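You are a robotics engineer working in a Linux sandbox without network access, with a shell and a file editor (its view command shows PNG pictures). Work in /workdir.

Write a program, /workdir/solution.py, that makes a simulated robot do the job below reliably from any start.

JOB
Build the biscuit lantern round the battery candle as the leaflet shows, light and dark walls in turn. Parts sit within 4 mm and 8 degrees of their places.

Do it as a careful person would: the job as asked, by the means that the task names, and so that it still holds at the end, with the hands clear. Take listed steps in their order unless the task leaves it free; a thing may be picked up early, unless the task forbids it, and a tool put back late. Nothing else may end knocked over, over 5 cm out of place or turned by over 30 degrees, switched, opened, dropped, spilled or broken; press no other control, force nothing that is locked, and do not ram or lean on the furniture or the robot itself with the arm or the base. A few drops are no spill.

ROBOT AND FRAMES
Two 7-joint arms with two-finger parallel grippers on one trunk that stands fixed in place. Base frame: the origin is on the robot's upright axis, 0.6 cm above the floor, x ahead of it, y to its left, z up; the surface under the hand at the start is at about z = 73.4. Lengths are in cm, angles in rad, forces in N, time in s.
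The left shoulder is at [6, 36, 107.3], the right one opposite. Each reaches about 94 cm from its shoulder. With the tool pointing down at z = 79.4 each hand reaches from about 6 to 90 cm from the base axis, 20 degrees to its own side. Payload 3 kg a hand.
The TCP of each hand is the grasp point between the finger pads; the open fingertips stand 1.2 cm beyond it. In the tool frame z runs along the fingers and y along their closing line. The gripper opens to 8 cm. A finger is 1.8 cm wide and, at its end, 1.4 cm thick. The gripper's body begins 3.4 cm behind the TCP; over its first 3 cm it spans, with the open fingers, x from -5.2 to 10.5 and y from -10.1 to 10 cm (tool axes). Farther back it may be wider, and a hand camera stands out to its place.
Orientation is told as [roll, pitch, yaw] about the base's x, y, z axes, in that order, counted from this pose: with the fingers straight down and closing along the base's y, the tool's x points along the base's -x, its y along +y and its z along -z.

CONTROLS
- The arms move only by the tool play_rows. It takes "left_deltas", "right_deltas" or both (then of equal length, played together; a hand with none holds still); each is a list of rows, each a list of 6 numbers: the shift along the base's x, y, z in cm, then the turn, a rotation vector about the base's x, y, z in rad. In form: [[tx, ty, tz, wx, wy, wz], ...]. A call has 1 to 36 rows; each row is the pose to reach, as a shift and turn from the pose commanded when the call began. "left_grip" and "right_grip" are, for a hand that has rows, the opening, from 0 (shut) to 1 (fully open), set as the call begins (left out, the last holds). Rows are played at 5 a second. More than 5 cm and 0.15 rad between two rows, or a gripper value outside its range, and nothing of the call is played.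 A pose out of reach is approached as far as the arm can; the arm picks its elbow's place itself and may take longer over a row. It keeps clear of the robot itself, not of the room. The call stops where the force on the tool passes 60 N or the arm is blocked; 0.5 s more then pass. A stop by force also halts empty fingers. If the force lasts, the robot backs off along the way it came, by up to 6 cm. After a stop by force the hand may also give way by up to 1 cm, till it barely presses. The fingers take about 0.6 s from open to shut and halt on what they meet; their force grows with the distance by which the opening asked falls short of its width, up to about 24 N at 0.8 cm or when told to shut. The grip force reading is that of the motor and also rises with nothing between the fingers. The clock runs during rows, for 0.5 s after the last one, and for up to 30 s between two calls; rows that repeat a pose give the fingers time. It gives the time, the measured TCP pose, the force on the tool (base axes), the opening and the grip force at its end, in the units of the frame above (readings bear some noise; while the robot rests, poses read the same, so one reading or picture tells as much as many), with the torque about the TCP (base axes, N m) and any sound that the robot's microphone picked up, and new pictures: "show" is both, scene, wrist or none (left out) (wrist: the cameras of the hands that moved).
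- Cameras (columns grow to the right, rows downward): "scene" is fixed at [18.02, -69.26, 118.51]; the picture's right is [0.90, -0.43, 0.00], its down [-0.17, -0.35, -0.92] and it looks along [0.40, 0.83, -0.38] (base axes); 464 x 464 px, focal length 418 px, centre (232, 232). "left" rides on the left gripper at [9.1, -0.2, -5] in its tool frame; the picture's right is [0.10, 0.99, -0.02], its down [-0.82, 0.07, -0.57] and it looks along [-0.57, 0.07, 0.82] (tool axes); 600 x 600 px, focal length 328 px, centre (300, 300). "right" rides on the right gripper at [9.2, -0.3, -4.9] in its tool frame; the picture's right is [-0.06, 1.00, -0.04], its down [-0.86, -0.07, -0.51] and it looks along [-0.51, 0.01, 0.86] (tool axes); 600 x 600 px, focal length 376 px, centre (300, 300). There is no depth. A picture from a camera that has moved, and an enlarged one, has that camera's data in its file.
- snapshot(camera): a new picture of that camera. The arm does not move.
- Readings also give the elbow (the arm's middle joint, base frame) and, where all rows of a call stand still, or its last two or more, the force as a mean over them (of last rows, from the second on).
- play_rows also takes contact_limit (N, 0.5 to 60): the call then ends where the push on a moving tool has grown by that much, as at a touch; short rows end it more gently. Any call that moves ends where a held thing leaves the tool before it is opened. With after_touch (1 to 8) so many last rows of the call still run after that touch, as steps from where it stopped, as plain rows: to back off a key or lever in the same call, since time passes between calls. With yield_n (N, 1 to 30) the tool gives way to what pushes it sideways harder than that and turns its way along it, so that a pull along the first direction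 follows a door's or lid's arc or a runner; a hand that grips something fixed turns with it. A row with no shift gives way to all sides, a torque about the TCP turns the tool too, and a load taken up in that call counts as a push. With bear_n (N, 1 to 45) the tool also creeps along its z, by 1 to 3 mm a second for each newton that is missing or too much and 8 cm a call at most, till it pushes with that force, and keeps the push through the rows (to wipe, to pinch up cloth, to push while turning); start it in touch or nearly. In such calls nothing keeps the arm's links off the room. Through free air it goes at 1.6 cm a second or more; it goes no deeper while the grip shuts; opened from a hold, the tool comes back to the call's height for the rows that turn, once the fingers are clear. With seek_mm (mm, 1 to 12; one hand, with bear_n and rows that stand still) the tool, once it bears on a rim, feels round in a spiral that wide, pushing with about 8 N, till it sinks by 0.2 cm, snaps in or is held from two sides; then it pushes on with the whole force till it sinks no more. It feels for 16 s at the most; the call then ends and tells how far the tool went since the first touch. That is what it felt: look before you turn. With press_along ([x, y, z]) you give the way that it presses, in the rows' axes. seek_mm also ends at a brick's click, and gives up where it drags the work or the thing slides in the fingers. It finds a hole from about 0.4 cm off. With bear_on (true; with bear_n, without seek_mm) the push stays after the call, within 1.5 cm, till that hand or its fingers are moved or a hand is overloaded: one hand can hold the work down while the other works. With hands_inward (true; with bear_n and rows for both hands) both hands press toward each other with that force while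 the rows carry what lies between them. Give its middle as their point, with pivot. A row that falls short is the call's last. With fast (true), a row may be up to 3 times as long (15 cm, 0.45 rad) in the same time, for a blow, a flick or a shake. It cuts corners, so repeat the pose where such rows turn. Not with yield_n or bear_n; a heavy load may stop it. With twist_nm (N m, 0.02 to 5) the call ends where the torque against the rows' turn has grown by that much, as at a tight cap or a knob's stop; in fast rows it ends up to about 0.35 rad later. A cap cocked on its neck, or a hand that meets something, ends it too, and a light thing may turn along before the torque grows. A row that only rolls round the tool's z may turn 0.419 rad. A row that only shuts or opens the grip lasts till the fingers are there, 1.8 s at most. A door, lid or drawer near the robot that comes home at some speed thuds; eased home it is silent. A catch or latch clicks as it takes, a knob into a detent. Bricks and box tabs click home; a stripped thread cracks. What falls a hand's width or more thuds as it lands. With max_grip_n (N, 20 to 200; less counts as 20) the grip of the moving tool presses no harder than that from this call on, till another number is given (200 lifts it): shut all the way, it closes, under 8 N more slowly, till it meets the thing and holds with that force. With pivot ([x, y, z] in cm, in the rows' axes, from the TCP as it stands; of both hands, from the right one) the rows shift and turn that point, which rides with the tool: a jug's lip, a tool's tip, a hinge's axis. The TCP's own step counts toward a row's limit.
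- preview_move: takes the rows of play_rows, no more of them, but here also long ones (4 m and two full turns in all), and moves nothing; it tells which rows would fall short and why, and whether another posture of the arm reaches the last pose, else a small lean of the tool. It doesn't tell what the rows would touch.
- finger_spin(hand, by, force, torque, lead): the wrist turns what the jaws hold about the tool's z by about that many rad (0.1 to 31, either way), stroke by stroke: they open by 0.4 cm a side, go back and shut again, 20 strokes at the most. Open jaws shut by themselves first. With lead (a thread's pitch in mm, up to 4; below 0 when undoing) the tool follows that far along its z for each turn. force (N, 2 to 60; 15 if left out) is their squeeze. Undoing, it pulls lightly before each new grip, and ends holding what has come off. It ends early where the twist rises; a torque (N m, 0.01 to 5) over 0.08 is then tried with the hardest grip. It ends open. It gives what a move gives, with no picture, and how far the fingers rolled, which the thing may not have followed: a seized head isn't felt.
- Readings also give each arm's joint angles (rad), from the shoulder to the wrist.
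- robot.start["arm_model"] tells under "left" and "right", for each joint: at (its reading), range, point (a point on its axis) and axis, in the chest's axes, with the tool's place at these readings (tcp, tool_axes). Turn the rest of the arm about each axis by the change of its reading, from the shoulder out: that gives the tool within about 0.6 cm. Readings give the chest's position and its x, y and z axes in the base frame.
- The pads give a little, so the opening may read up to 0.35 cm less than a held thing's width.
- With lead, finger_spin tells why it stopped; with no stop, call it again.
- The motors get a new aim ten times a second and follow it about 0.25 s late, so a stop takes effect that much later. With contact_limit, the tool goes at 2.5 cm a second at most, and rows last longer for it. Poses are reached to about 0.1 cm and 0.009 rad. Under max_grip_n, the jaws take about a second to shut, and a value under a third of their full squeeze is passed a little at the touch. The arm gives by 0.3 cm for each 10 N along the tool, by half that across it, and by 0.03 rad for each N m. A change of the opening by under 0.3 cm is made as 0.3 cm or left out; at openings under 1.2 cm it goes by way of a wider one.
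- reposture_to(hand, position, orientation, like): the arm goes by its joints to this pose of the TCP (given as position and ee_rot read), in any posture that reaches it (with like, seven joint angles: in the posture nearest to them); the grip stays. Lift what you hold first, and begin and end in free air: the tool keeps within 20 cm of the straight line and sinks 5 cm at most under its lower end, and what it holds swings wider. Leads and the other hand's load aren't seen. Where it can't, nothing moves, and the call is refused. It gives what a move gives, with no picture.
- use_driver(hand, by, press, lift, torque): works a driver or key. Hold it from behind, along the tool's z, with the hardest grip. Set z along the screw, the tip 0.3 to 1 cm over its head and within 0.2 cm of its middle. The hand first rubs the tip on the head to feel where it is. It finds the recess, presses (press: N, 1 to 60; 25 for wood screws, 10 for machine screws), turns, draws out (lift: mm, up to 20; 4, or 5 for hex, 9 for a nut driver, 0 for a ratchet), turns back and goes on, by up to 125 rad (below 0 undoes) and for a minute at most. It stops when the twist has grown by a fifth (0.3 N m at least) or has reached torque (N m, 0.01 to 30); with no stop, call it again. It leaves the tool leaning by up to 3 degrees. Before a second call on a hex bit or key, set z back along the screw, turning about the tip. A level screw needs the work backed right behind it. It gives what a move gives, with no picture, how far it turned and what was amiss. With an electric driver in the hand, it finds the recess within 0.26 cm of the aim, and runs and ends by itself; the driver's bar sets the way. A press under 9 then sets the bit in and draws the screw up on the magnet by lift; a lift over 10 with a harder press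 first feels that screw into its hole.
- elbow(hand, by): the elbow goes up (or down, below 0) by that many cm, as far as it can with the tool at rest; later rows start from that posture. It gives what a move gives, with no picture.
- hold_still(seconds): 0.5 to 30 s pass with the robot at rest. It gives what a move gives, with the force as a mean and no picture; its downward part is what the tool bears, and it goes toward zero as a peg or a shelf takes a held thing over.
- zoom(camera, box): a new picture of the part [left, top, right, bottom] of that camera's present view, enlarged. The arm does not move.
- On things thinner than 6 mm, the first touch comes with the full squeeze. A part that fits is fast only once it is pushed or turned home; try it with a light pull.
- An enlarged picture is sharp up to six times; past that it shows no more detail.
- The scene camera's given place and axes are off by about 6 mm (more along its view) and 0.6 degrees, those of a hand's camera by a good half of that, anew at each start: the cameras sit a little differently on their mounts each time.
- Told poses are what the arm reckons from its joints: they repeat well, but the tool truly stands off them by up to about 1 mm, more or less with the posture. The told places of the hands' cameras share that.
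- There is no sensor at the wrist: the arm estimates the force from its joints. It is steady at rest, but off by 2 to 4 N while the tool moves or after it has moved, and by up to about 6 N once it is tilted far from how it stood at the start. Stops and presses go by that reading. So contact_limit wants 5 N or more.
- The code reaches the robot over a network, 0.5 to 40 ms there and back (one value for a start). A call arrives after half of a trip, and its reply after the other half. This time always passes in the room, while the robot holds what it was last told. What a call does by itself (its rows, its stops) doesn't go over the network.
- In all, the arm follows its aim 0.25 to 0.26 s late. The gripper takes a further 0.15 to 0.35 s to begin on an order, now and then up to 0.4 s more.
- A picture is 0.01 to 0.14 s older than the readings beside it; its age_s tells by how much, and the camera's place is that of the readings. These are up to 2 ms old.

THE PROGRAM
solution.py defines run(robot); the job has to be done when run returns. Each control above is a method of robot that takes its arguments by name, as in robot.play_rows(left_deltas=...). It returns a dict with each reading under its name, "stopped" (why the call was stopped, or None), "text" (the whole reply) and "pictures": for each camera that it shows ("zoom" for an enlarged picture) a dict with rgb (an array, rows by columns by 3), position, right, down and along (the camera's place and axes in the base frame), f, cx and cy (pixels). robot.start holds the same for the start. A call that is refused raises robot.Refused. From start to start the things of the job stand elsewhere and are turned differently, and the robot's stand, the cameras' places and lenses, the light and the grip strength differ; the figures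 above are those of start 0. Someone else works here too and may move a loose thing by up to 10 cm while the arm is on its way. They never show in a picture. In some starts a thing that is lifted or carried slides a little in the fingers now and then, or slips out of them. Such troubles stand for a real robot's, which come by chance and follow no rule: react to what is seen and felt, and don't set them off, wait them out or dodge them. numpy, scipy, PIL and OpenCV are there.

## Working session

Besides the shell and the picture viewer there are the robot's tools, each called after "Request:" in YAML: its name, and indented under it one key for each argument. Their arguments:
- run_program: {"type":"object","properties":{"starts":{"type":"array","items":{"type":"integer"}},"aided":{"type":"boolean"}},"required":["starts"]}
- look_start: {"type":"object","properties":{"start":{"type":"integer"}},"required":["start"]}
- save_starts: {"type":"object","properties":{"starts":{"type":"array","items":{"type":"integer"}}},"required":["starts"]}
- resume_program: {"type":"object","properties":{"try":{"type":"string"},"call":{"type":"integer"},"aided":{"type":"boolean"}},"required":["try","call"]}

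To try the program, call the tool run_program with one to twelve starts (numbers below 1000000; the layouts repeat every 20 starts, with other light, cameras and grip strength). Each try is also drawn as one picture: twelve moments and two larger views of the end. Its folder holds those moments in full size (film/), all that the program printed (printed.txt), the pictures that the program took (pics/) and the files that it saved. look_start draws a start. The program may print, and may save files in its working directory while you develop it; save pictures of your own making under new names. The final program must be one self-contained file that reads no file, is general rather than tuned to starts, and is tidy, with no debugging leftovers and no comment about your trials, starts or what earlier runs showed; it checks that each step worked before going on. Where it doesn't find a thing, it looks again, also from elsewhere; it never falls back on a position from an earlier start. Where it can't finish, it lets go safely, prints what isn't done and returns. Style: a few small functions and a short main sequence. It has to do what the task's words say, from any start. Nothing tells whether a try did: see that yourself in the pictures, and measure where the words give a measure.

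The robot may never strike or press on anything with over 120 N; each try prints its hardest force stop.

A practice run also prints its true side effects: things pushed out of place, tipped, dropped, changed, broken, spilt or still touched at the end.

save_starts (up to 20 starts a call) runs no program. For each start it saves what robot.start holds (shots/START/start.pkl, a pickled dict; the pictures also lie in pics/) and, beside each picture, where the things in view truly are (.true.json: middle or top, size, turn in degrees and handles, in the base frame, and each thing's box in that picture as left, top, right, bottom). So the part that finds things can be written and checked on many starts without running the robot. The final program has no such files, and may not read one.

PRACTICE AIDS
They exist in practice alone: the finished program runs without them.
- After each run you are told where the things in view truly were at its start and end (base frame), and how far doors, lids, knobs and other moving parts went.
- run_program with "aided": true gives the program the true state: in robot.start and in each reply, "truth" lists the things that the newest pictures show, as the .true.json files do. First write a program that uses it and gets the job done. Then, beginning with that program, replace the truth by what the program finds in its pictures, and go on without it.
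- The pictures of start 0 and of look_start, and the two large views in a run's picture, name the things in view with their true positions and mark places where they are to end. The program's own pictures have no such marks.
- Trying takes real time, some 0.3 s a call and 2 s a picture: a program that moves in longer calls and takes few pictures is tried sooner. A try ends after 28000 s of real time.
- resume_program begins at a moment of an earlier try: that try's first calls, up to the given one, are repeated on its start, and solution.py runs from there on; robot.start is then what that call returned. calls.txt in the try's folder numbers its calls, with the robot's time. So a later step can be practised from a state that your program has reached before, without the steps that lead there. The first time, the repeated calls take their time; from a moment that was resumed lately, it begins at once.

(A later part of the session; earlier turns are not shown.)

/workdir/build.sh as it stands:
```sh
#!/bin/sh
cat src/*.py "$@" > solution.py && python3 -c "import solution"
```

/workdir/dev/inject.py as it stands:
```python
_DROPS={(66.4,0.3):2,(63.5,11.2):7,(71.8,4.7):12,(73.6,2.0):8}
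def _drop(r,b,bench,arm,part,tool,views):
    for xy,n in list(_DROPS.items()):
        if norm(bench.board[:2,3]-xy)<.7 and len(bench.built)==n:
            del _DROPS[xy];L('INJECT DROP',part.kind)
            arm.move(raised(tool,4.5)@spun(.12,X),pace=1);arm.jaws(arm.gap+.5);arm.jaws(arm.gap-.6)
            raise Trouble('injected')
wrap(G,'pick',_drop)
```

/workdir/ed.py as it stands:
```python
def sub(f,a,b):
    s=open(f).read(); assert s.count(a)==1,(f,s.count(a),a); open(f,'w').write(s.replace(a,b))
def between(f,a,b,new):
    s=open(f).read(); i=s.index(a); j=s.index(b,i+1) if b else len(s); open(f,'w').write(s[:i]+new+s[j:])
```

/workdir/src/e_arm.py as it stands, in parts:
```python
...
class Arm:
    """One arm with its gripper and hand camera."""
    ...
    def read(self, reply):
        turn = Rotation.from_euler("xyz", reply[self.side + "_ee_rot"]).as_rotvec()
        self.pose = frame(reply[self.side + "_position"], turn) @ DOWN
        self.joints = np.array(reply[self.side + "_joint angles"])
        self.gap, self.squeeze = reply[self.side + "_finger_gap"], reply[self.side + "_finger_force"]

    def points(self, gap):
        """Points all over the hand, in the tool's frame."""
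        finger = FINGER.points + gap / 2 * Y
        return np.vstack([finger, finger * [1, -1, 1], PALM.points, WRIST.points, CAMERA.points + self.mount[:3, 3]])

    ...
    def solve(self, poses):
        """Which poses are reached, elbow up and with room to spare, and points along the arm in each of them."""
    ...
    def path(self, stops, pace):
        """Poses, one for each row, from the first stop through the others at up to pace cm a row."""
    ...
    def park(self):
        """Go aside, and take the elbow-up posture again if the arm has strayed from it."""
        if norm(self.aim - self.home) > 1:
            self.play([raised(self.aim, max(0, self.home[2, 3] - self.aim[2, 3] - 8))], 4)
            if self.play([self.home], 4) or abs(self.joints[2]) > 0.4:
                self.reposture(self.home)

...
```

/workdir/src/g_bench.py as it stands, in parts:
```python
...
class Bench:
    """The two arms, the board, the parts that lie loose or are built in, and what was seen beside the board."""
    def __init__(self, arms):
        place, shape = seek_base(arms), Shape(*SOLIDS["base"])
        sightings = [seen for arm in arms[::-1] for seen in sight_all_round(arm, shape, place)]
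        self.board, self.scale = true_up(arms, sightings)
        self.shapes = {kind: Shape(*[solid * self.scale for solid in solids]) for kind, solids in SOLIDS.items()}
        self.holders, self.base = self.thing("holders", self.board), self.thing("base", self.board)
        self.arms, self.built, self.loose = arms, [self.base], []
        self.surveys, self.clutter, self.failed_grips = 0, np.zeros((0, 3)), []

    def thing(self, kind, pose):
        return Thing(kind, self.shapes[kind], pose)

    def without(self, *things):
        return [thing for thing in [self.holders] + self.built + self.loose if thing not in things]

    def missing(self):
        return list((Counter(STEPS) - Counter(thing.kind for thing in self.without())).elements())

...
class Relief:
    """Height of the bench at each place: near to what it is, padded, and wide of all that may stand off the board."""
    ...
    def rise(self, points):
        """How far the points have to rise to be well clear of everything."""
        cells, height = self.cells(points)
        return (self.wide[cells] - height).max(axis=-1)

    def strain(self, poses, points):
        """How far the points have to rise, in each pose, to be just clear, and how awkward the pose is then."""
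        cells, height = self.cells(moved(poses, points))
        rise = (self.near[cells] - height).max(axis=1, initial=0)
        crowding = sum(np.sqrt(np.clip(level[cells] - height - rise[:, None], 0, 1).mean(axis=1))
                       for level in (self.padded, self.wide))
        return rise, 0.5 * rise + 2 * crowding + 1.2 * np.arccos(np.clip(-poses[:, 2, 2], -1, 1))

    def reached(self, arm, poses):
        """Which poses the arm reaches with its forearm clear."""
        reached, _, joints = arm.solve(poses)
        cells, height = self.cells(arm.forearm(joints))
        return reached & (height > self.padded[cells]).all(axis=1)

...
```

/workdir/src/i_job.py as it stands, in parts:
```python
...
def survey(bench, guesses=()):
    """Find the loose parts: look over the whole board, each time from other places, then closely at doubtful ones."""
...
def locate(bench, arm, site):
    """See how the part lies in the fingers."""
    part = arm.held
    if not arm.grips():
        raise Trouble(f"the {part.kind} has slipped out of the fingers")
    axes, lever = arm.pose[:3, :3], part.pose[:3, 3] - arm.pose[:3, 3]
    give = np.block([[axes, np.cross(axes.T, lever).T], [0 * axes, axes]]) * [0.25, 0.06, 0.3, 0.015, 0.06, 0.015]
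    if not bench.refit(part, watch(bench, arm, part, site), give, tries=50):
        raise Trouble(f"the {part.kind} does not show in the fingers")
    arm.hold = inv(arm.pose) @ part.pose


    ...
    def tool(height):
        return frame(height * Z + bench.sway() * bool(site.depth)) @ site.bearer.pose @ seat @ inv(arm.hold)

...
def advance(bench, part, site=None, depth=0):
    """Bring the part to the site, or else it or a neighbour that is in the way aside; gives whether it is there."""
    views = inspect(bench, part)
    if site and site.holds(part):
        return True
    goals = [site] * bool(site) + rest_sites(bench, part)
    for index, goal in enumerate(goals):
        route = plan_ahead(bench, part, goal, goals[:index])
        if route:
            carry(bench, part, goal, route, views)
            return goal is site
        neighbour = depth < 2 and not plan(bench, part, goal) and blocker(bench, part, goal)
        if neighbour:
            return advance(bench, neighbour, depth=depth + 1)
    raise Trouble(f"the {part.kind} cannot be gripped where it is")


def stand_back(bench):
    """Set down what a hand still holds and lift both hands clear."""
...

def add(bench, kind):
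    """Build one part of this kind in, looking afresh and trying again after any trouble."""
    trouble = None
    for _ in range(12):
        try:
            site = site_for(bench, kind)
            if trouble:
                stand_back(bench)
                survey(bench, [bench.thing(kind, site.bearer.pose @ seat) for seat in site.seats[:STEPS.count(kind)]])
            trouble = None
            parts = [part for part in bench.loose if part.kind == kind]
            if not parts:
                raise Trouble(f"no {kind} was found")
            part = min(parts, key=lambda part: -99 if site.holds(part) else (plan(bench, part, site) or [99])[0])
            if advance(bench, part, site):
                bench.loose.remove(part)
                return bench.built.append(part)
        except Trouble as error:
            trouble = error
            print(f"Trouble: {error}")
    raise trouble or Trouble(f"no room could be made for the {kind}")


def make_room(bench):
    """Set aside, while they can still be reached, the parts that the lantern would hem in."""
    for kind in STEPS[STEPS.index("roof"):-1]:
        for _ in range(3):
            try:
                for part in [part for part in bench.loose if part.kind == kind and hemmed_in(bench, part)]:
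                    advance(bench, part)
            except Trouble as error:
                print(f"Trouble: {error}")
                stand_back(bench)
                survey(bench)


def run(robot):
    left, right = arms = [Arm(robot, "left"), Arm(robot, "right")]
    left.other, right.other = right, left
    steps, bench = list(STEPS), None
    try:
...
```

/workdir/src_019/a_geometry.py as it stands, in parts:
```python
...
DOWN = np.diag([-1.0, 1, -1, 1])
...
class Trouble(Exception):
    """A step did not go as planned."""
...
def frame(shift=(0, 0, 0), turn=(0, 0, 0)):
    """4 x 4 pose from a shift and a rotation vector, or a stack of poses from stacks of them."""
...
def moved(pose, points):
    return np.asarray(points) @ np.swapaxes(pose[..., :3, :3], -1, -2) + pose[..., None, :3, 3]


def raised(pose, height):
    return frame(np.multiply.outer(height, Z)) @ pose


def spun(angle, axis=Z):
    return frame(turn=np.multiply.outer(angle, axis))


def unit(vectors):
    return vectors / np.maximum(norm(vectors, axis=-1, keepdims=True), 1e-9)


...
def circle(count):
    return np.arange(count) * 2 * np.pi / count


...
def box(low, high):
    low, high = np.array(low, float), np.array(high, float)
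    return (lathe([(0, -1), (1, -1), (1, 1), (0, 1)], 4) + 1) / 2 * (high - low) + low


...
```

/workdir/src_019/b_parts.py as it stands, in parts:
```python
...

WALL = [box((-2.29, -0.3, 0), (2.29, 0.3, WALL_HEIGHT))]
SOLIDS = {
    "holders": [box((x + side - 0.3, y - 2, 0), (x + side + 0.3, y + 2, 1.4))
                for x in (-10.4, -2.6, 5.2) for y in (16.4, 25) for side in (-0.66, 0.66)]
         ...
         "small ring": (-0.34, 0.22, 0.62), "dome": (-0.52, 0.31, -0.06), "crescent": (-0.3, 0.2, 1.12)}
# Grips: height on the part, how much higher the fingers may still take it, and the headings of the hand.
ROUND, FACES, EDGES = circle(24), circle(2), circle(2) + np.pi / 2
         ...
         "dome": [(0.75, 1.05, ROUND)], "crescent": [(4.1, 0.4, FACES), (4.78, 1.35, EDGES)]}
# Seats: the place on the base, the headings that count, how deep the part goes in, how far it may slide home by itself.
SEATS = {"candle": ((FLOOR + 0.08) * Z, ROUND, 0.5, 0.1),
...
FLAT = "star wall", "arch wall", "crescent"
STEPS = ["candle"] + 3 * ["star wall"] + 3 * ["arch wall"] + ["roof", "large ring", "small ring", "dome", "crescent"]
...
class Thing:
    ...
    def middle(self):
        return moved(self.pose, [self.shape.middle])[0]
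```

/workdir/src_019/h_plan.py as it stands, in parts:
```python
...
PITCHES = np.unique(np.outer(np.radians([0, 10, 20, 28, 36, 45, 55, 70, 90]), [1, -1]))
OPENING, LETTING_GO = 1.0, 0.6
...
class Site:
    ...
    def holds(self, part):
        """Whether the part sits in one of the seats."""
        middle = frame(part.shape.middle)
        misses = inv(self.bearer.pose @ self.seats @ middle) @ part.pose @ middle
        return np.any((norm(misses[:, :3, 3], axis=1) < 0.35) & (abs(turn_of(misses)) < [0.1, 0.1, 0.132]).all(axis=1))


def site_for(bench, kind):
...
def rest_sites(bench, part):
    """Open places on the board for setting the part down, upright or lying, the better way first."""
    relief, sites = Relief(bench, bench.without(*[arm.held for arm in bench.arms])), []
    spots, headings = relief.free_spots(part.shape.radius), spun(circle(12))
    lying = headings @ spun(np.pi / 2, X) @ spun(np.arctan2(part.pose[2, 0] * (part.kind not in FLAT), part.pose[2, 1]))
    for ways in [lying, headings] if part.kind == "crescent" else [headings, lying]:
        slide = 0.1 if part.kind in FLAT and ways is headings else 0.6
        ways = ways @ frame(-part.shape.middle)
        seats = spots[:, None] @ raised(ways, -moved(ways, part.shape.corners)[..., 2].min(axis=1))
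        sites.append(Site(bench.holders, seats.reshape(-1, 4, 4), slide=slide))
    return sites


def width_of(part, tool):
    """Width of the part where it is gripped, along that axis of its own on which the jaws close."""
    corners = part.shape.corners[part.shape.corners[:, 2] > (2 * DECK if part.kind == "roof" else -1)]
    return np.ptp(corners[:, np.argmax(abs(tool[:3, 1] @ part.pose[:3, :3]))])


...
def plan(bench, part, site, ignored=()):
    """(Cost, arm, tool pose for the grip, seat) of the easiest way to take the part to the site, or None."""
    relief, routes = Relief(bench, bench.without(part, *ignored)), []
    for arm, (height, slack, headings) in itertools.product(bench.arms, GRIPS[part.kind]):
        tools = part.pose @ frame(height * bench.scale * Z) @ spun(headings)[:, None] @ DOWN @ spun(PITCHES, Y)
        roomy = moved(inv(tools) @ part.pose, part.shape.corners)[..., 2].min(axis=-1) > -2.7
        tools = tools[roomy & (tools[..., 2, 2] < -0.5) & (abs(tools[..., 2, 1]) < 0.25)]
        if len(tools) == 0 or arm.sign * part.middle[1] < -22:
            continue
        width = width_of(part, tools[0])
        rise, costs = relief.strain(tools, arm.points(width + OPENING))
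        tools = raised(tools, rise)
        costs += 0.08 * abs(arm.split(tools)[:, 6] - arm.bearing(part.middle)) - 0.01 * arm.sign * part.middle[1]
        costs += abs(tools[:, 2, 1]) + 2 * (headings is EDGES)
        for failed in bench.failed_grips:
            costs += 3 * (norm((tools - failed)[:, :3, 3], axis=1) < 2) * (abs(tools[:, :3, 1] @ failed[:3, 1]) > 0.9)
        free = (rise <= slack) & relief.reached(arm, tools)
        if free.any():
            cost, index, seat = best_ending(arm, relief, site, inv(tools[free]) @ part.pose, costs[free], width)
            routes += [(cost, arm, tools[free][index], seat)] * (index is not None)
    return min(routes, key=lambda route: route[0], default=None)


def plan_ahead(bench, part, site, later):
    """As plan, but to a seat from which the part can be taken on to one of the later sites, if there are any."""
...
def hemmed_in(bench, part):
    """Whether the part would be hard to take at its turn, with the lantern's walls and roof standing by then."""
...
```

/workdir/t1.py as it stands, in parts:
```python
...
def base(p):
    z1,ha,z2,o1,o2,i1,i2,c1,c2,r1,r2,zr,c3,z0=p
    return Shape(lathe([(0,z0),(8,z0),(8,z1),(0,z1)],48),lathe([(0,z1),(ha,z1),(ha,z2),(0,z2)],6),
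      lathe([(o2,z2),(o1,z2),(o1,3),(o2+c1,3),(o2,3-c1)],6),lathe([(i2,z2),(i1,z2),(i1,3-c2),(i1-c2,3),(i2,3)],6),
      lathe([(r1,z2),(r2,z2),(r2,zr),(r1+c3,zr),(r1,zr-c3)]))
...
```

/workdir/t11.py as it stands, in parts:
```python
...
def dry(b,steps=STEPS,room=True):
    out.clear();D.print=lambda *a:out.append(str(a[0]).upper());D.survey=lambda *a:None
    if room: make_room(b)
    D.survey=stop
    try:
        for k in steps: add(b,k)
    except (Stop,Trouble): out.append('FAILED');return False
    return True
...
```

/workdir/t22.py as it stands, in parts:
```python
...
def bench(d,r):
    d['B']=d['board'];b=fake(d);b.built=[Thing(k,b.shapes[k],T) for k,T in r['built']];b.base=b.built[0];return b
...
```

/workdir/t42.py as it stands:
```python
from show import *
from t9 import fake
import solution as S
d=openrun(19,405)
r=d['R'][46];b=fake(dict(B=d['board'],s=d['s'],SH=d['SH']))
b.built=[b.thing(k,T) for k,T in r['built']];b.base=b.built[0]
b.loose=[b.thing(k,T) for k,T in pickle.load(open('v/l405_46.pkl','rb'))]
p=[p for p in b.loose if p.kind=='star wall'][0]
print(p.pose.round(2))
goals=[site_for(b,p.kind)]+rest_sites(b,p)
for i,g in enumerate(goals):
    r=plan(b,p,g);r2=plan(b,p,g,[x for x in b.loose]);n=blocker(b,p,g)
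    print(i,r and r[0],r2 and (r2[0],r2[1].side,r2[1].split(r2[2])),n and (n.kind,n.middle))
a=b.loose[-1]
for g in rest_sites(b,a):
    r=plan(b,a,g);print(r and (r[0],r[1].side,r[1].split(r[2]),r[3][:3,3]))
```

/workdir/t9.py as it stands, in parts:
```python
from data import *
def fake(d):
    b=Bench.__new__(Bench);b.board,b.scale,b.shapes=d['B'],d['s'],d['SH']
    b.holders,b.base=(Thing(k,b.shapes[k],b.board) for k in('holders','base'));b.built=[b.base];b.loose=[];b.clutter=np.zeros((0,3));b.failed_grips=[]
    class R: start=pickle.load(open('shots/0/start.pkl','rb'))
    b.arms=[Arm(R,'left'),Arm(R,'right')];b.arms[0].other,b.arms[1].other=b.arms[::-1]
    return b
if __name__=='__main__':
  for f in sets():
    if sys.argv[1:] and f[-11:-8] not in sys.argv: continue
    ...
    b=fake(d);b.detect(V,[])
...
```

```bash
cd /workdir && cat > /tmp/e.py <<'E'
import sys;sys.path.insert(0,'.')
from ed import *
sub('src/b_parts.py','''

WALL = [box(''','''

def edge_grips(*heights):
    """Grips across a flat part's edges, also askew for when it lies tilted."""
    return [(height, 1.35 - 2.3 * abs(skew), circle(2) + np.pi / 2 + skew, 2 + 6 * abs(skew))
            for skew in (0, 0.2, -0.2, 0.35, -0.35) for height in heights]


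WALL = [box(''')
between('src/b_parts.py','# Grips:','# Seats:','''# Grips: height on the part, how much higher the fingers may still take it, the hand's headings, how awkward it is.
ROUND = circle(24)
WALL_GRIPS, RING_GRIPS = [(7.8, 0.4, circle(2), 0)] + edge_grips(7.5, 6, 4.4, 2.8, 1.3), [(0.65, 1.3, ROUND, 0)]
GRIPS = {"candle": [(1.9, 0.6, ROUND, 0), (2.3, 0.2, ROUND, 0), (0.9, 0.4, ROUND, 0)],
         "star wall": WALL_GRIPS, "arch wall": WALL_GRIPS, "roof": [(4.6, 1.0, ROUND, 0)],
         "large ring": RING_GRIPS, "small ring": RING_GRIPS, "dome": [(0.75, 1.05, ROUND, 0)],
         "crescent": [(4.1, 0.4, circle(2), 0)] + edge_grips(4.78)}
''')
sub('src/h_plan.py','''    """Width of the part where it is gripped, along that axis of its own on which the jaws close."""''','''    """Width of the part, where it is gripped, along the jaws' closing line; a slight slant does not count."""''')
sub('src/h_plan.py','''    return np.ptp(corners[:, np.argmax(abs(tool[:3, 1] @ part.pose[:3, :3]))])''','''    line = tool[:3, 1] @ part.pose[:3, :3]
    return np.ptp(corners @ unit(line * (abs(line) > 0.15)))''')
sub('src/h_plan.py','''    for arm, (height, slack, headings) in itertools.product(bench.arms, GRIPS[part.kind]):
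''','''    for (height, slack, headings, awkward), arm in itertools.product(GRIPS[part.kind], bench.arms):
        if awkward and any(route[0] < awkward for route in routes):
            break
''')
sub('src/h_plan.py','2 * (headings is EDGES)','awkward')
sub('src/i_job.py','''    give = np.block([[axes, np.cross(axes.T, lever).T], [0 * axes, axes]]) * [0.25, 0.06, 0.3, 0.015, 0.06, 0.015]''',
'''    rock = 0.05 if part.kind in FLAT and arm.gap > 1 else 0.015
    give = np.block([[axes, np.cross(axes.T, lever).T], [0 * axes, axes]]) * [0.25, 0.06, 0.3, rock, 0.06, rock]''')
E
python3 /tmp/e.py && grep -n "EDGES\|FACES" src/*.py t35.py t11.py; ./build.sh && OMP_NUM_THREADS=1 python3 t42.py; cat t35.py
```

```text
[[ 0.97 -0.22 -0.03 54.7 ]
 [-0.03  0.01 -1.   19.31]
 [ 0.22  0.97  0.   75.25]
 [ 0.    0.    0.    1.  ]]
0 None None None
1 None None None
2 None None None
(np.float64(0.5049577053838711), 'left', array([58.12, 16.35, 81.92,  0.01,  0.14, -0.  , -1.62]), array([ -8.6, -17.2,   0. ]))
None
from t11 import *
import t11
t11.ALL=True
files=sorted(glob.glob('v/det1??.pkl'))
for seed in range(int(sys.argv[2]),int(sys.argv[3])):
    g=np.random.default_rng(seed);f=files[seed%len(files)]
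    d=pickle.load(open(f,'rb'));d['SH']=shapes(d['s']);b=fake(d);b.loose=[b.thing(k,T) for k,T in d['loose']]
    k={'wall':g.integers(1,7),'crescent':11,'dome':10,'candle':0,'roof':7}[sys.argv[1]]
    if b.missing(): continue
    for kind in STEPS[:k]:
        p=min((p for p in b.loose if p.kind==kind),key=lambda p:g.random());s=site_for(b,kind);p.pose=s.bearer.pose@s.seats[0];b.loose.remove(p);b.built.append(p)
    p=next(p for p in b.loose if p.kind==STEPS[k]);b.loose.remove(p);T0=p.pose
    for i in range(500):
        T=frame([*g.normal(0,1+i/40,2),0])@T0@spun(g.normal(0,.4) if p.kind in FLAT else g.uniform(0,7))@spun(g.choice([-1,1])*(np.pi/2 if k!=7 else .2),X)
        p.pose=raised(T,b.board[2,3]-moved(T,p.shape.corners)[:,2].min())
        if clear(b,p,.1) and b.beyond(moved(inv(b.board),[p.middle])[0]).max()<0: break
    b.loose.append(p);w=moved(inv(b.board),[p.middle])[0,:2].round(),round(np.degrees(np.arctan2(-p.pose[1,2],-p.pose[0,2])))
    dry(b,[x for x in STEPS[k:] if x==STEPS[k]],False);print(seed,f[5:8],k,*w,*out,flush=True)
```

```bash
cd /workdir && cat >> t42.py <<'E'
print('board',b.board[:3,3],b.scale)
rel=Relief(b,b.without(*b.loose));arm=b.arms[0]
for height,slack,headings,aw in GRIPS[p.kind]:
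    tools = p.pose @ frame(height * b.scale * Z) @ spun(headings)[:, None] @ DOWN @ spun(PITCHES, Y)
    roomy = moved(inv(tools) @ p.pose, p.shape.corners)[..., 2].min(axis=-1) > -2.7
    tools = tools[roomy & (tools[..., 2, 2] < -0.5) & (abs(tools[..., 2, 1]) < 0.25)]
    if not len(tools): continue
    w=width_of(p,tools[0]);rise,c=rel.strain(tools,arm.points(w+OPENING))
    print(height,round(slack,2),aw,round(w,2),rise.round(2),rel.reached(arm,raised(tools,rise))*1)
print(moved(b.board,b.holders.shape.corners[[0,7,15]]))
E
OMP_NUM_THREADS=1 python3 t42.py
```

```text
[[ 0.97 -0.22 -0.03 54.7 ]
 [-0.03  0.01 -1.   19.31]
 [ 0.22  0.97  0.   75.25]
 [ 0.    0.    0.    1.  ]]
0 None None None
1 None None None
2 None None None
(np.float64(0.5049577053838711), 'left', array([58.12, 16.35, 81.92,  0.01,  0.14, -0.  , -1.62]), array([ -8.6, -17.2,   0. ]))
None
board [66.35  0.27 74.49] 0.9549084045423097
7.5 1.35 2 4.37 [6.71 5.09 3.13 1.63 1.4  1.4  1.63 1.69 1.68 1.74] [1 0 0 0 0 1 1 1 1 1]
6 1.35 2 4.37 [6.71 5.09 3.13 1.63 1.41 1.41 1.63 1.7  1.68 1.74] [0 0 0 0 0 1 1 1 1 1]
4.4 1.35 2 4.37 [3.14 1.64 1.41 1.41 1.64 1.7 ] [0 0 1 1 1 1]
2.8 1.35 2 4.37 [1.64 1.41 1.41 1.64] [0 1 1 1]
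1.3 1.35 2 4.37 [1.41 1.41] [1 1]
7.5 0.89 3.2 4.4 [6.54 4.87 2.87 0.86 0.62 0.62 0.86 0.92 0.91 1.43] [0 0 0 0 0 1 1 1 1 1]
6 0.89 3.2 4.4 [6.54 4.88 2.87 1.62 1.89 1.89 1.62 1.54 1.54 1.57] [0 0 0 0 0 1 1 1 1 1]
4.4 0.89 3.2 4.4 [2.13 1.9  1.9  2.13] [0 0 1 1]
2.8 0.89 3.2 4.4 [2.13 1.9  1.9  2.13] [0 0 1 1]
1.3 0.89 3.2 4.4 [1.9 1.9] [0 1]
7.5 0.55 4.1 4.3 [6.72 5.07 3.08 1.25 1.02 1.02 1.25 1.31 1.43 2.48] [0 0 0 0 0 1 1 1 1 1]
6 0.55 4.1 4.3 [5.07 3.08 2.18 2.46 2.46 2.18 2.05 2.04] [0 0 0 0 1 1 1 1]
4.4 0.55 4.1 4.3 [2.69 2.46 2.46 2.69] [0 1 1 1]
2.8 0.55 4.1 4.3 [2.46 2.46] [1 1]
1.3 0.55 4.1 4.3 [2.47 2.47] [1 1]
[[ 50.02 -24.43  74.49]
 [ 50.36 -23.39  75.82]
 [ 51.31 -25.27  75.82]]
```

```bash
cd /workdir && cat > /tmp/e.py <<'E'
import sys;sys.path.insert(0,'.')
from ed import *
sub('src/b_parts.py','1.35 - 2.3 * abs(skew)','1.35 - 1.8 * abs(skew)')
sub('src/h_plan.py','''slide = 0.1 if part.kind in FLAT and ways is headings else 0.6''','''slide = 0.6 if part.kind not in FLAT else 0.1 if ways is headings else 1.5''')
E
python3 /tmp/e.py && ./build.sh && OMP_NUM_THREADS=1 python3 t42.py | head -9; (OMP_NUM_THREADS=1 timeout 500 python3 t35.py wall 0 20 > /tmp/w.txt & OMP_NUM_THREADS=1 timeout 500 python3 t35.py crescent 0 14 > /tmp/c.txt; wait); cut -c1-200 /tmp/w.txt /tmp/c.txt
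```

```text
[[ 0.97 -0.22 -0.03 54.7 ]
 [-0.03  0.01 -1.   19.31]
 [ 0.22  0.97  0.   75.25]
 [ 0.    0.    0.    1.  ]]
0 None None None
1 5.871559260760893 (np.float64(5.6528285399274125), 'left', array([54.46, 12.15, 76.17,  0.78, -0.05,  0.  , -1.59])) ('arch wall', array([57.67, 16.37, 78.68]))
2 6.277142186323703 (np.float64(4.3460123076089365), 'left', array([54.46, 12.15, 75.89, -0.  , -0.02,  0.  , -1.6 ])) ('arch wall', array([57.67, 16.37, 78.68]))
(np.float64(0.5049577053838711), 'left', array([58.12, 16.35, 81.92,  0.01,  0.14, -0.  , -1.62]), array([ -8.6, -17.2,   0. ]))
(np.float64(4.692034927877612), 'right', array([57.88, 16.36, 80.21, -0.03, -0.65,  0.  , -0.05]), array([ -8.6 , -21.39,   0.29]))
0 100 6 [-9. 11.] 24 ASIDE(ar:l45/45E$4.8) ar:r0/0
1 101 3 [ 1. 31.] -44 ASIDE(st:l45/45E$5.6) st:l0/0
2 102 6 [ 9. 31.] -179 ASIDE(ar:l0/0E$3.4L) ASIDE(ar:l54/36E$4.6) ar:r0/0
3 103 5 [-16.  20.] -22 ar:l0/0 ASIDE(ar:l0/0E$2.5L) ASIDE(ar:l35/55E$4.8) ar:l0/0
4 104 5 [10. 19.] 172 ar:l0/0 ASIDE(ar:l0/0E$2.5L) ASIDE(ar:r0/0E$2.8L) ASIDE(ar:r54/36E$4.7) ar:r0/0
5 105 5 [-8. 28.] -17 ar:l0/0 ASIDE(ar:l0/0E$3.0L) ASIDE(ar:l45/45E$5.1) ar:l0/0
6 106 3 [-8. 11.] 16 ASIDE(ar:l0/0) ASIDE(ar:r0/0!W) ASIDE(st:l0/0E$2.9L) st:r54/36E$4.9
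7 107 6 [-15.  23.] 19 ASIDE(ar:l0/0E$2.5L) ASIDE(ar:r45/45E$4.8) ar:l0/0
8 108 5 [-13.  30.] -26 ar:l0/0 ASIDE(ar:l54/36E$5.5) ar:l0/0
10 110 5 [-15.  13.] 13 ar:l0/0 ASIDE(ar:l54/36E$4.6) ar:r0/0
11 111 1 [12. 28.] -144 st:l0/0 st:l0/0 ASIDE(st:l0/0E$3.1L) ASIDE(st:r45/45E$4.7) st:r0/0
12 113 4 [-2. 30.] -24 ar:l0/0 ar:l0/0 ASIDE(ar:l0/0E$4.2L) ASIDE(la:r0/0) ASIDE(ar:r45/45E$4.7) ar:l0/0
13 114 6 [-15.  19.] 45 ASIDE(ar:l54/36E$4.4) ar:r0/0
14 115 1 [11. 17.] -170 st:l0/0 st:l0/0 ASIDE(st:l0/0E$2.6L) st:r35/55E$4.9
15 116 6 [11. 25.] -173 TROUBLE: THE ARCH WALL CANNOT BE GRIPPED WHERE IT IS FAILED
16 117 4 [-15.  22.] -37 ar:l0/0 ar:l10/10 ASIDE(ar:r35/55E$5.2) ar:r10/10
17 118 5 [-17.  26.] -33 ar:l0/0 ASIDE(ar:l0/0E$2.7L) ASIDE(ar:r45/45E$4.9) ar:l0/0
18 100 6 [-7. 11.] 31 TROUBLE: THE ARCH WALL CANNOT BE GRIPPED WHERE IT IS FAILED
19 101 4 [-16.  23.] -1 ar:l0/0 ar:l0/0 ASIDE(ar:l0/0E$2.3L) ASIDE(ar:l45/45E$4.6) ar:l0/0
0 100 11 [-16. -29.] 108 cr:r45/45E$5.8
1 101 11 [-16. -25.] -93 ASIDE(cr:l0/0E$3.0L) cr:r45/45E$4.7
2 102 11 [-17. -30.] 6 ASIDE(cr:r0/0E$3.0L) cr:l45/45E$4.9
3 103 11 [-16. -23.] -13 cr:r54/36E$4.6
4 104 11 [-14. -19.] -105 ASIDE(cr:l1/0E$2.8L) cr:r54/36E$4.7
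5 105 11 [-14. -30.] 133 cr:r45/45E$5.7
6 106 11 [-12. -28.] 159 cr:r45/45E$5.3
7 107 11 [-16. -22.] -125 TROUBLE: THE CRESCENT CANNOT BE GRIPPED WHERE IT IS FAILED
8 108 11 [-18. -24.] 10 cr:l54/36E$5.2
10 110 11 [-11. -23.] 175 cr:r45/45E$4.8
11 111 11 [-12. -21.] -100 cr:r45/45E$4.5
12 113 11 [-18. -29.] 64 cr:r45/45E$5.4
13 114 11 [-13. -29.] 170 cr:r54/36E$5.8
```

```bash
cd /workdir && cat t11.py | head -70; cat > t43.py <<'E'
import sys,re
src=open('t35.py').read()
src=src[:src.index('    dry(b,')]+'''
    print(p.pose.round(2),p.middle,b.board[:3,3],[(x.kind,x.middle.round(1)) for x in b.loose])
    rel=Relief(b,b.without(*b.loose))
    for arm in b.arms:
      for height,slack,headings,aw in GRIPS[p.kind][:6]:
        tools = p.pose @ frame(height * b.scale * Z) @ spun(headings)[:, None] @ DOWN @ spun(PITCHES, Y)
        roomy = moved(inv(tools) @ p.pose, p.shape.corners)[..., 2].min(axis=-1) > -2.7
        tools = tools[roomy & (tools[..., 2, 2] < -0.5) & (abs(tools[..., 2, 1]) < 0.25)]
        if not len(tools): continue
        w=width_of(p,tools[0]);rise,c=rel.strain(tools,arm.points(w+OPENING))
        print(arm.side,height,round(slack,2),aw,round(w,2),rise.round(2),rel.reached(arm,raised(tools,rise))*1,arm.solve(raised(tools,rise))[0]*1)
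'''
exec(src)
E
OMP_NUM_THREADS=1 python3 t43.py wall 15 16; OMP_NUM_THREADS=1 python3 t43.py wall 18 19;  OMP_NUM_THREADS=1 python3 t43.py crescent 7 8
```

```text
import data as D
from t9 import *
out=[]
ln=lambda T:int(round(np.degrees(np.arccos(min(1,-T[2,2])))))
def carry(b,part,site,r,views):
    c,arm,tool,seat=r;hold=inv(tool)@part.pose;end=site.bearer.pose@seat@inv(hold)
    arm.aim=raised(tool,10);o=outlook(b,arm,part,raised(end,site.depth),hold)
    s=f"{part.kind[:2]}:{arm.side[0]}{ln(tool)}/{ln(end)}"+('E' if part.kind in FLAT and width_of(part,tool)>2 else '')+('!W' if norm(o-arm.other.home)<1 else '')+(f'${c:.1f}' if c>2 else '')
    if not site.depth: s='ASIDE('+s+('L' if seat[2,2]<.5 else '')+')'
    if not site.depth or c>2 or '!' in s or ALL: out.append(s)
    part.pose=site.bearer.pose@seat
ALL=False
D.carry=carry;D.inspect=lambda *a:[];D.stand_back=lambda *a:None
class Stop(Exception): pass
def stop(*a): raise Stop
def dry(b,steps=STEPS,room=True):
    out.clear();D.print=lambda *a:out.append(str(a[0]).upper());D.survey=lambda *a:None
    if room: make_room(b)
    D.survey=stop
    try:
        for k in steps: add(b,k)
    except (Stop,Trouble): out.append('FAILED');return False
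    return True
SH={}
def shapes(s):
    if s not in SH: SH[s]={k:Shape(*[g*s for g in v]) for k,v in SOLIDS.items()}
    return SH[s]
def settle(b,kind,xy,heading):
    e=b.beyond(np.array(xy));i=e.argmax();T=frame([*xy,0])@spun(heading);r=b.shapes[kind].corners[:,0].max()
    if e[i]>r-.3: return raised(T,-1.2*b.scale)
    if e[i]>0:
        n=np.eye(3)[i]*np.sign(xy[i]-BOARD_MIDDLE[i]);a=np.arcsin(min(.65,1.2/(r+e[i])));p=np.r_[xy,0]-e[i]*n
        return frame(p,a*np.cross(Z,n))@frame(-p)@T
    return T
def clear(b,t,gap):
    P=moved(t.pose,t.shape.corners if 'wall' not in t.kind else t.shape.points[::5])[:,:2]
    return all(cKDTree(moved(o.pose,o.shape.points)[:,:2]).query(P)[0].min()>(gap if o.kind!='holders' else .1) for o in b.without())
def synth(seed):
    g=np.random.default_rng(seed);s=g.choice([.925,.96,1.]);U=g.uniform
    b=fake(dict(B=frame([U(58,77),U(-6,20),U(73.7,75.7)],U(-.13,.13)*Z),s=s,SH=shapes(s)))
    def put(kind,f,gap):
        while True:
            t=b.thing(kind,b.board@f())
            if clear(b,t,gap) and t.middle[0]<89: return b.loose.append(t)
    for i,(x,y) in enumerate([(x,y) for x in(-10.4,-2.6,5.2) for y in(16.4,25)]):
        put(g.permutation(b.missing()[1:7-i])[0] if 0 else str(g.choice([k for k in b.missing() if 'wall' in k])),lambda:frame([s*x+U(-2.7,2.7),s*y+U(-2.3,2.3),0])@spun(np.pi/2+U(-.35,.35)),1)
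    put('roof',lambda:frame([s*7+U(-5,4),-23*s+U(-7,7),0])@spun(U(0,6)),.8)
    put('crescent',lambda:frame([-15*s+U(-3,3),-26*s+U(-3,3),0])@spun(U(0,6)),.8)
    for k in 'candle','large ring','small ring','dome': put(k,lambda:settle(b,k,[s*U(-21.5,16.5),s*U(-33,28)],U(0,6)),.8)
    return b
def where(b): return ' '.join(f"{p.kind[:2]}({q[0]:.0f},{q[1]:.0f})" for p in b.loose if 'wall' not in p.kind for q in moved(inv(b.board),[p.middle]))
if __name__=='__main__':
  for n in range(int(sys.argv[1]),int(sys.argv[2])):
    if 100<=n<120:
        if not glob.glob(f'v/det{n}.pkl'): continue
        d=pickle.load(open(f'v/det{n}.pkl','rb'));d['SH']=shapes(d['s']);b=fake(d);b.loose=[b.thing(k,T) for k,T in d['loose']]
    else: b=synth(n)
    w=where(b);ok=dry(b)
    if out: print(n,*out,'' if ok else f'{b.board[:2,3].round()} {w}',flush=True)
[[-0.12 -0.    0.99 79.96]
 [ 0.99 -0.    0.12 36.16]
 [ 0.    1.    0.   75.21]
 [ 0.    0.    0.    1.  ]] [84.1  36.67 75.21] [72.22 11.69 74.92] [('large ring', array([59.7,  0.9, 75.6])), ('small ring', array([63.2, -8.1, 75.5])), ('roof', array([ 77.4, -14.9,  78. ])), ('dome', array([ 61.5, -18.6,  75.4])), ('crescent', array([ 54.2, -12.6,  77.8])), ('arch wall', array([84.1, 36.7, 75.2]))]
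left 7.5 1.35 2 4.36 [5.85 4.18 2.17 1.24 1.01 1.01 1.24 1.31 1.29 1.24] [0 0 0 0 0 0 0 0 0 0] [0 0 0 0 0 0 0 0 0 0]
left 6 1.35 2 4.36 [5.85 4.18 2.18 1.24 1.01 1.01 1.24 1.31 1.29 1.24] [0 0 0 0 0 0 0 0 0 0] [0 0 0 0 0 0 0 0 0 0]
left 4.4 1.35 2 4.36 [2.18 1.24 1.01 1.01 1.24 1.31] [0 0 1 1 0 0] [0 0 1 1 0 0]
left 2.8 1.35 2 4.36 [1.25 1.01 1.01 1.25] [0 1 1 0] [0 1 1 0]
left 1.3 1.35 2 4.36 [1.25 1.01 1.01 1.25] [0 1 1 0] [0 1 1 0]
right 7.5 1.35 2 4.36 [5.84 4.2  2.21 1.24 1.01 1.01 1.24 1.31 1.29 1.24] [0 0 0 0 0 0 0 0 0 0] [0 0 0 0 0 0 0 0 0 0]
right 6 1.35 2 4.36 [5.84 4.2  2.21 1.24 1.01 1.01 1.24 1.31 1.29 1.24] [0 0 0 0 0 0 0 0 0 0] [0 0 0 0 0 0 0 0 0 0]
right 4.4 1.35 2 4.36 [2.22 1.24 1.01 1.01 1.24 1.31] [0 0 0 0 0 0] [0 0 0 0 0 0]
right 2.8 1.35 2 4.36 [1.25 1.01 1.01 1.25] [0 0 0 0] [0 0 0 0]
right 1.3 1.35 2 4.36 [1.25 1.01 1.01 1.25] [0 0 0 0] [0 0 0 0]
[[-0.51 -0.   -0.86 61.42]
 [ 0.86  0.   -0.51 20.59]
 [ 0.   -1.    0.   74.92]
 [ 0.    0.    0.    1.  ]] [57.66 18.37 74.92] [64.29  7.29 74.62] [('roof', array([ 69.7, -15.9,  77.9])), ('large ring', array([47.8,  9. , 75.2])), ('dome', array([77.4,  0.8, 75.7])), ('crescent', array([ 46.2, -17.2,  77.6])), ('small ring', array([ 42.5, -19.8,  74.8])), ('arch wall', array([57.7, 18.4, 74.9]))]
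left 7.5 1.35 2 4.56 [7.05 7.26 7.14 6.75 1.88 6.99 6.75 7.14 7.26 7.05] [1 1 1 1 1 0 0 0 1 1] [1 1 1 1 1 0 0 0 1 1]
left 6 1.35 2 4.56 [7.05 7.57 8.2  8.05 8.45 8.45 8.05 8.2  7.57 7.05] [1 1 1 1 1 0 0 0 1 1] [1 1 1 1 1 0 0 0 1 1]
left 4.4 1.35 2 4.56 [7.05 8.04 8.04 7.05] [1 1 1 1] [1 1 1 1]
left 2.8 1.35 2 4.56 [7.05 8.04 8.04 7.05] [1 1 1 1] [1 1 1 1]
left 1.3 1.35 2 4.56 [7.05 7.05] [1 1] [1 1]
right 7.5 1.35 2 4.56 [7.05 7.26 7.14 6.75 1.88 6.99 6.75 7.14 7.26 7.05] [1 1 1 1 0 0 0 1 1 1] [1 1 1 1 0 0 0 1 1 1]
right 6 1.35 2 4.56 [7.05 7.57 8.2  8.05 8.45 8.45 8.05 8.2  7.57 7.05] [1 1 1 1 0 0 0 1 1 1] [1 1 1 1 0 0 0 1 1 1]
right 4.4 1.35 2 4.56 [7.05 8.04 8.04 7.05] [1 1 1 1] [1 1 1 1]
right 2.8 1.35 2 4.56 [7.05 8.04 8.04 7.05] [1 1 1 1] [1 1 1 1]
right 1.3 1.35 2 4.56 [7.05 7.05] [1 1] [1 1]
[[ -0.82   0.     0.57  43.28]
 [  0.57  -0.     0.82 -11.88]
 [  0.     1.    -0.    74.84]
 [  0.     0.     0.     1.  ]] [44.89 -9.58 74.83] [58.79 14.42 74.51] [('crescent', array([44.9, -9.6, 74.8]))]
left 4.78 1.35 2 3.67 [6.99 5.33 3.32 2.43 2.39 2.39 2.43 2.56 2.68 3.12] [1 1 1 1 1 1 1 1 1 1] [1 1 1 1 1 1 1 1 1 1]
left 4.78 0.99 3.2 3.72 [7.19 5.56 3.6  3.04 3.11 3.11 3.04 3.24 3.39 3.34] [1 1 1 1 1 1 1 1 1 1] [1 1 1 1 1 1 1 1 1 1]
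left 4.78 0.99 3.2 3.72 [7.28 5.65 3.68 1.92 1.89 1.89 1.92 1.98 2.1  3.21] [1 1 1 1 1 0 1 1 1 1] [1 1 1 1 1 0 1 1 1 1]
right 4.78 1.35 2 3.67 [6.98 5.34 3.36 2.43 2.39 2.39 2.43 2.56 2.68 3.12] [1 1 1 1 0 1 1 1 1 1] [1 1 1 1 0 1 1 1 1 1]
right 4.78 0.99 3.2 3.72 [7.17 5.56 3.62 3.04 3.11 3.11 3.04 3.24 3.39 3.34] [0 0 0 0 0 1 1 1 1 1] [0 0 0 0 0 1 1 1 1 1]
right 4.78 0.99 3.2 3.72 [7.29 5.68 3.73 1.92 1.89 1.89 1.92 1.98 2.1  3.21] [1 1 1 1 1 1 1 1 1 1] [1 1 1 1 1 1 1 1 1 1]
```

```bash
cd /workdir && cat > /tmp/e.py <<'E'
import sys;sys.path.insert(0,'.')
from ed import *
sub('src/i_job.py','''    for index, goal in enumerate(goals):
        route = plan_ahead(bench, part, goal, goals[:index])
''','''    for goal, later in [(goal, goals[:index]) for index, goal in enumerate(goals)] + [(goal, []) for goal in goals[1:]]:
        route = plan_ahead(bench, part, goal, later)
''')
between('src/i_job.py','def make_room','\n\ndef run','''def make_room(bench):
    """Set aside, while they can still be reached, the parts that the lantern would hem in."""
    trouble = None
    for _ in range(8):
        try:
            if trouble:
                stand_back(bench)
                survey(bench)
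            trouble = None
            part = next((part for part in bench.loose if part.kind in STACKED and hemmed_in(bench, part)), None)
            if part is None:
                return
            advance(bench, part)
        except Trouble as error:
            trouble = error
            print(f"Trouble: {error}")
''')
E
cp src/i_job.py /tmp/i_job_before.py; echo prepared
```

```text
prepared
```

```bash
cd /workdir && cat > /tmp/e.py <<'E'
import sys;sys.path.insert(0,'.')
from ed import *
sub('src/i_job.py','''    for index, goal in enumerate(goals):
        route = plan_ahead(bench, part, goal, goals[:index])
''','''    for goal, later in [(goal, goals[:i]) for i, goal in enumerate(goals)] + [(goal, []) for goal in goals[1:]]:
        route = plan_ahead(bench, part, goal, later)
''')
between('src/i_job.py','def add(',None,'''# ---------------------------------------------------------------- the job

def make_room(bench, kind):
    """Set the part aside, while it can still be reached, if the lantern would hem it in; gives whether it is free."""
    hemmed = [part for part in bench.loose if part.kind == kind and hemmed_in(bench, part)]
    return not hemmed or advance(bench, hemmed[0])


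def add(bench, kind):
    """Take the easiest part of this kind a step toward its seat; gives whether it is built in."""
    site, parts = site_for(bench, kind), [part for part in bench.loose if part.kind == kind]
    if not parts:
        raise Trouble(f"no {kind} was found")
    part = min(parts, key=lambda part: -99 if site.holds(part) else (plan(bench, part, site) or [99])[0])
    if advance(bench, part, site):
        bench.loose.remove(part)
        bench.built.append(part)
    return part in bench.built


def persist(bench, step, kind, tries):
    """Repeat the step till it is done, standing back and looking afresh after any trouble; gives whether it is done."""
    for _ in range(tries):
        try:
            if bench.unsure:
                stand_back(bench)
                seats = bench.base.pose @ site_for(bench, kind).seats[:STEPS.count(kind) * (step is add)]
                survey(bench, [bench.thing(kind, seat) for seat in seats])
            bench.unsure = False
            if step(bench, kind):
                return True
        except Trouble as trouble:
            bench.unsure = True
            print(f"Trouble: {trouble}")
    return False


def run(robot):
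    left, right = arms = [Arm(robot, "left"), Arm(robot, "right")]
    left.other, right.other = right, left
    steps = list(STEPS)
    try:
        bench = Bench(arms)
        while bench.missing() and bench.surveys < 3:
            survey(bench)
        for kind in "roof", "large ring", "small ring", "dome":
            persist(bench, make_room, kind, tries=3)
        while steps and persist(bench, add, steps[0], tries=12):
            steps.pop(0)
        stand_back(bench)
    except (Trouble, robot.Refused) as trouble:
        print(f"Trouble: {trouble}")
    for arm in arms:
        arm.park()
    print(f"Not done: {', '.join(steps)}." if steps else "The lantern is built.")
''')
sub('src/g_bench.py','self.surveys, self.clutter, self.failed_grips = 0, np.zeros((0, 3)), []','self.surveys, self.unsure, self.clutter, self.failed_grips = 0, False, np.zeros((0, 3)), []')
sub('t9.py','b.failed_grips=[]','b.failed_grips=[];b.unsure=False')
sub('t11.py',"if room: make_room(b)","""for k in ("roof", "large ring", "small ring", "dome")*room: persist(b,make_room,k,3)
    b.unsure=False""")
sub('t11.py',"for k in steps: add(b,k)","""for k in steps:
            if not persist(b,add,k,12): raise Stop""")
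E
python3 /tmp/e.py && ./build.sh; grep -h TROUBLE runs/01[5-9]_*/log.txt | cut -d' ' -f3- | sed 's/^.*TROUBLE//' | cut -c1-90 | sort | uniq -c | sort -rn; grep  "TROUBLE.*\(moved\|not where\)" runs/0*/log.txt | head -20; (OMP_NUM_THREADS=1 python3 t35.py wall 15 16 & OMP_NUM_THREADS=1 timeout 500 python3 t11.py 100 120; wait)
```

```text
     21  the crescent cannot be gripped where it is
     13  the star wall cannot be gripped where it is
     11  the right arm stopped: stopped in row 1 (right hand): the held thing left the tool; the c
      8  the arch wall does not show in the fingers
      7  no crescent was found
      4  the right arm stopped: it fell short
      4  injected
      3  the left arm stopped: stopped in row 9 (left hand): the arm was blocked (forearm on somet
      3  the large ring has moved
      2  the small ring does not show in the fingers
      2  the left arm stopped: stopped in row 8 (left hand): the arm was blocked (forearm on somet
      2  the left arm stopped: it fell short
      2  the crescent does not sit right
      1  the star wall does not sit right
      1  the roof has moved
      1  the right arm stopped: stopped in row 7 (right hand): the force on the tool passed its li
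      1  the right arm stopped: stopped in row 4 (right hand): the held thing left the tool; the c
      1  the left arm stopped: stopped in row 1 (left hand): the held thing left the tool; the com
      1  the large ring does not show in the fingers
      1  the grip on the star wall failed
      1  the grip on the crescent failed
      1  the crescent is not where it was seen
      1  the crescent does not show in the fingers
      1  the arch wall does not sit right
      1  no dome was found
runs/009_start201/log.txt: 118.7 c57 TROUBLE the candle has moved
runs/009_start207/log.txt: 415.8 c245 TROUBLE the star wall has moved
runs/015_start200/log.txt: 663.8 c447 TROUBLE the large ring has moved
runs/015_start207/log.txt: 616.6 c420 TROUBLE the large ring has moved
runs/016_start205/log.txt: 618.4 c424 TROUBLE the large ring has moved
runs/016_start215/log.txt: 585.0 c408 TROUBLE the roof has moved
runs/018_start317/log.txt:1530.2 c974 TROUBLE the crescent is not where it was seen
100 sm:r24/0$2.1 
15 116 6 [11. 25.] -173 ASIDE(ar:l0/0E$2.7L) ASIDE(ar:r0/0E$2.7L) ASIDE(ar:r54/36E$4.9) ar:l0/0
104 ASIDE(ar:l0/0) la:r1/0$2.2 
105 la:r13/10$2.3 
109 TROUBLE: NO DOME WAS FOUND FAILED [65.  2.] ca(13,9) sm(-18,-14) la(-16,6) ro(7,-22) cr(-15,-26)
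115 ASIDE(ar:r0/0!W) 
116 ASIDE(do:r4/28$2.1) 
117 ASIDE(la:r26/28) ASIDE(st:l20/20E$3.0) ASIDE(ar:l0/0) 
118 sm:r17/10$2.1 
```

```bash
cd /workdir && ./build.sh dev/log.py dev/inject.py && rm -rf src_020 && cp -r src src_020 && df -h /workdir | tail -1
```

```text
/dev/vda        252G  7.5G   74G  10% /
```

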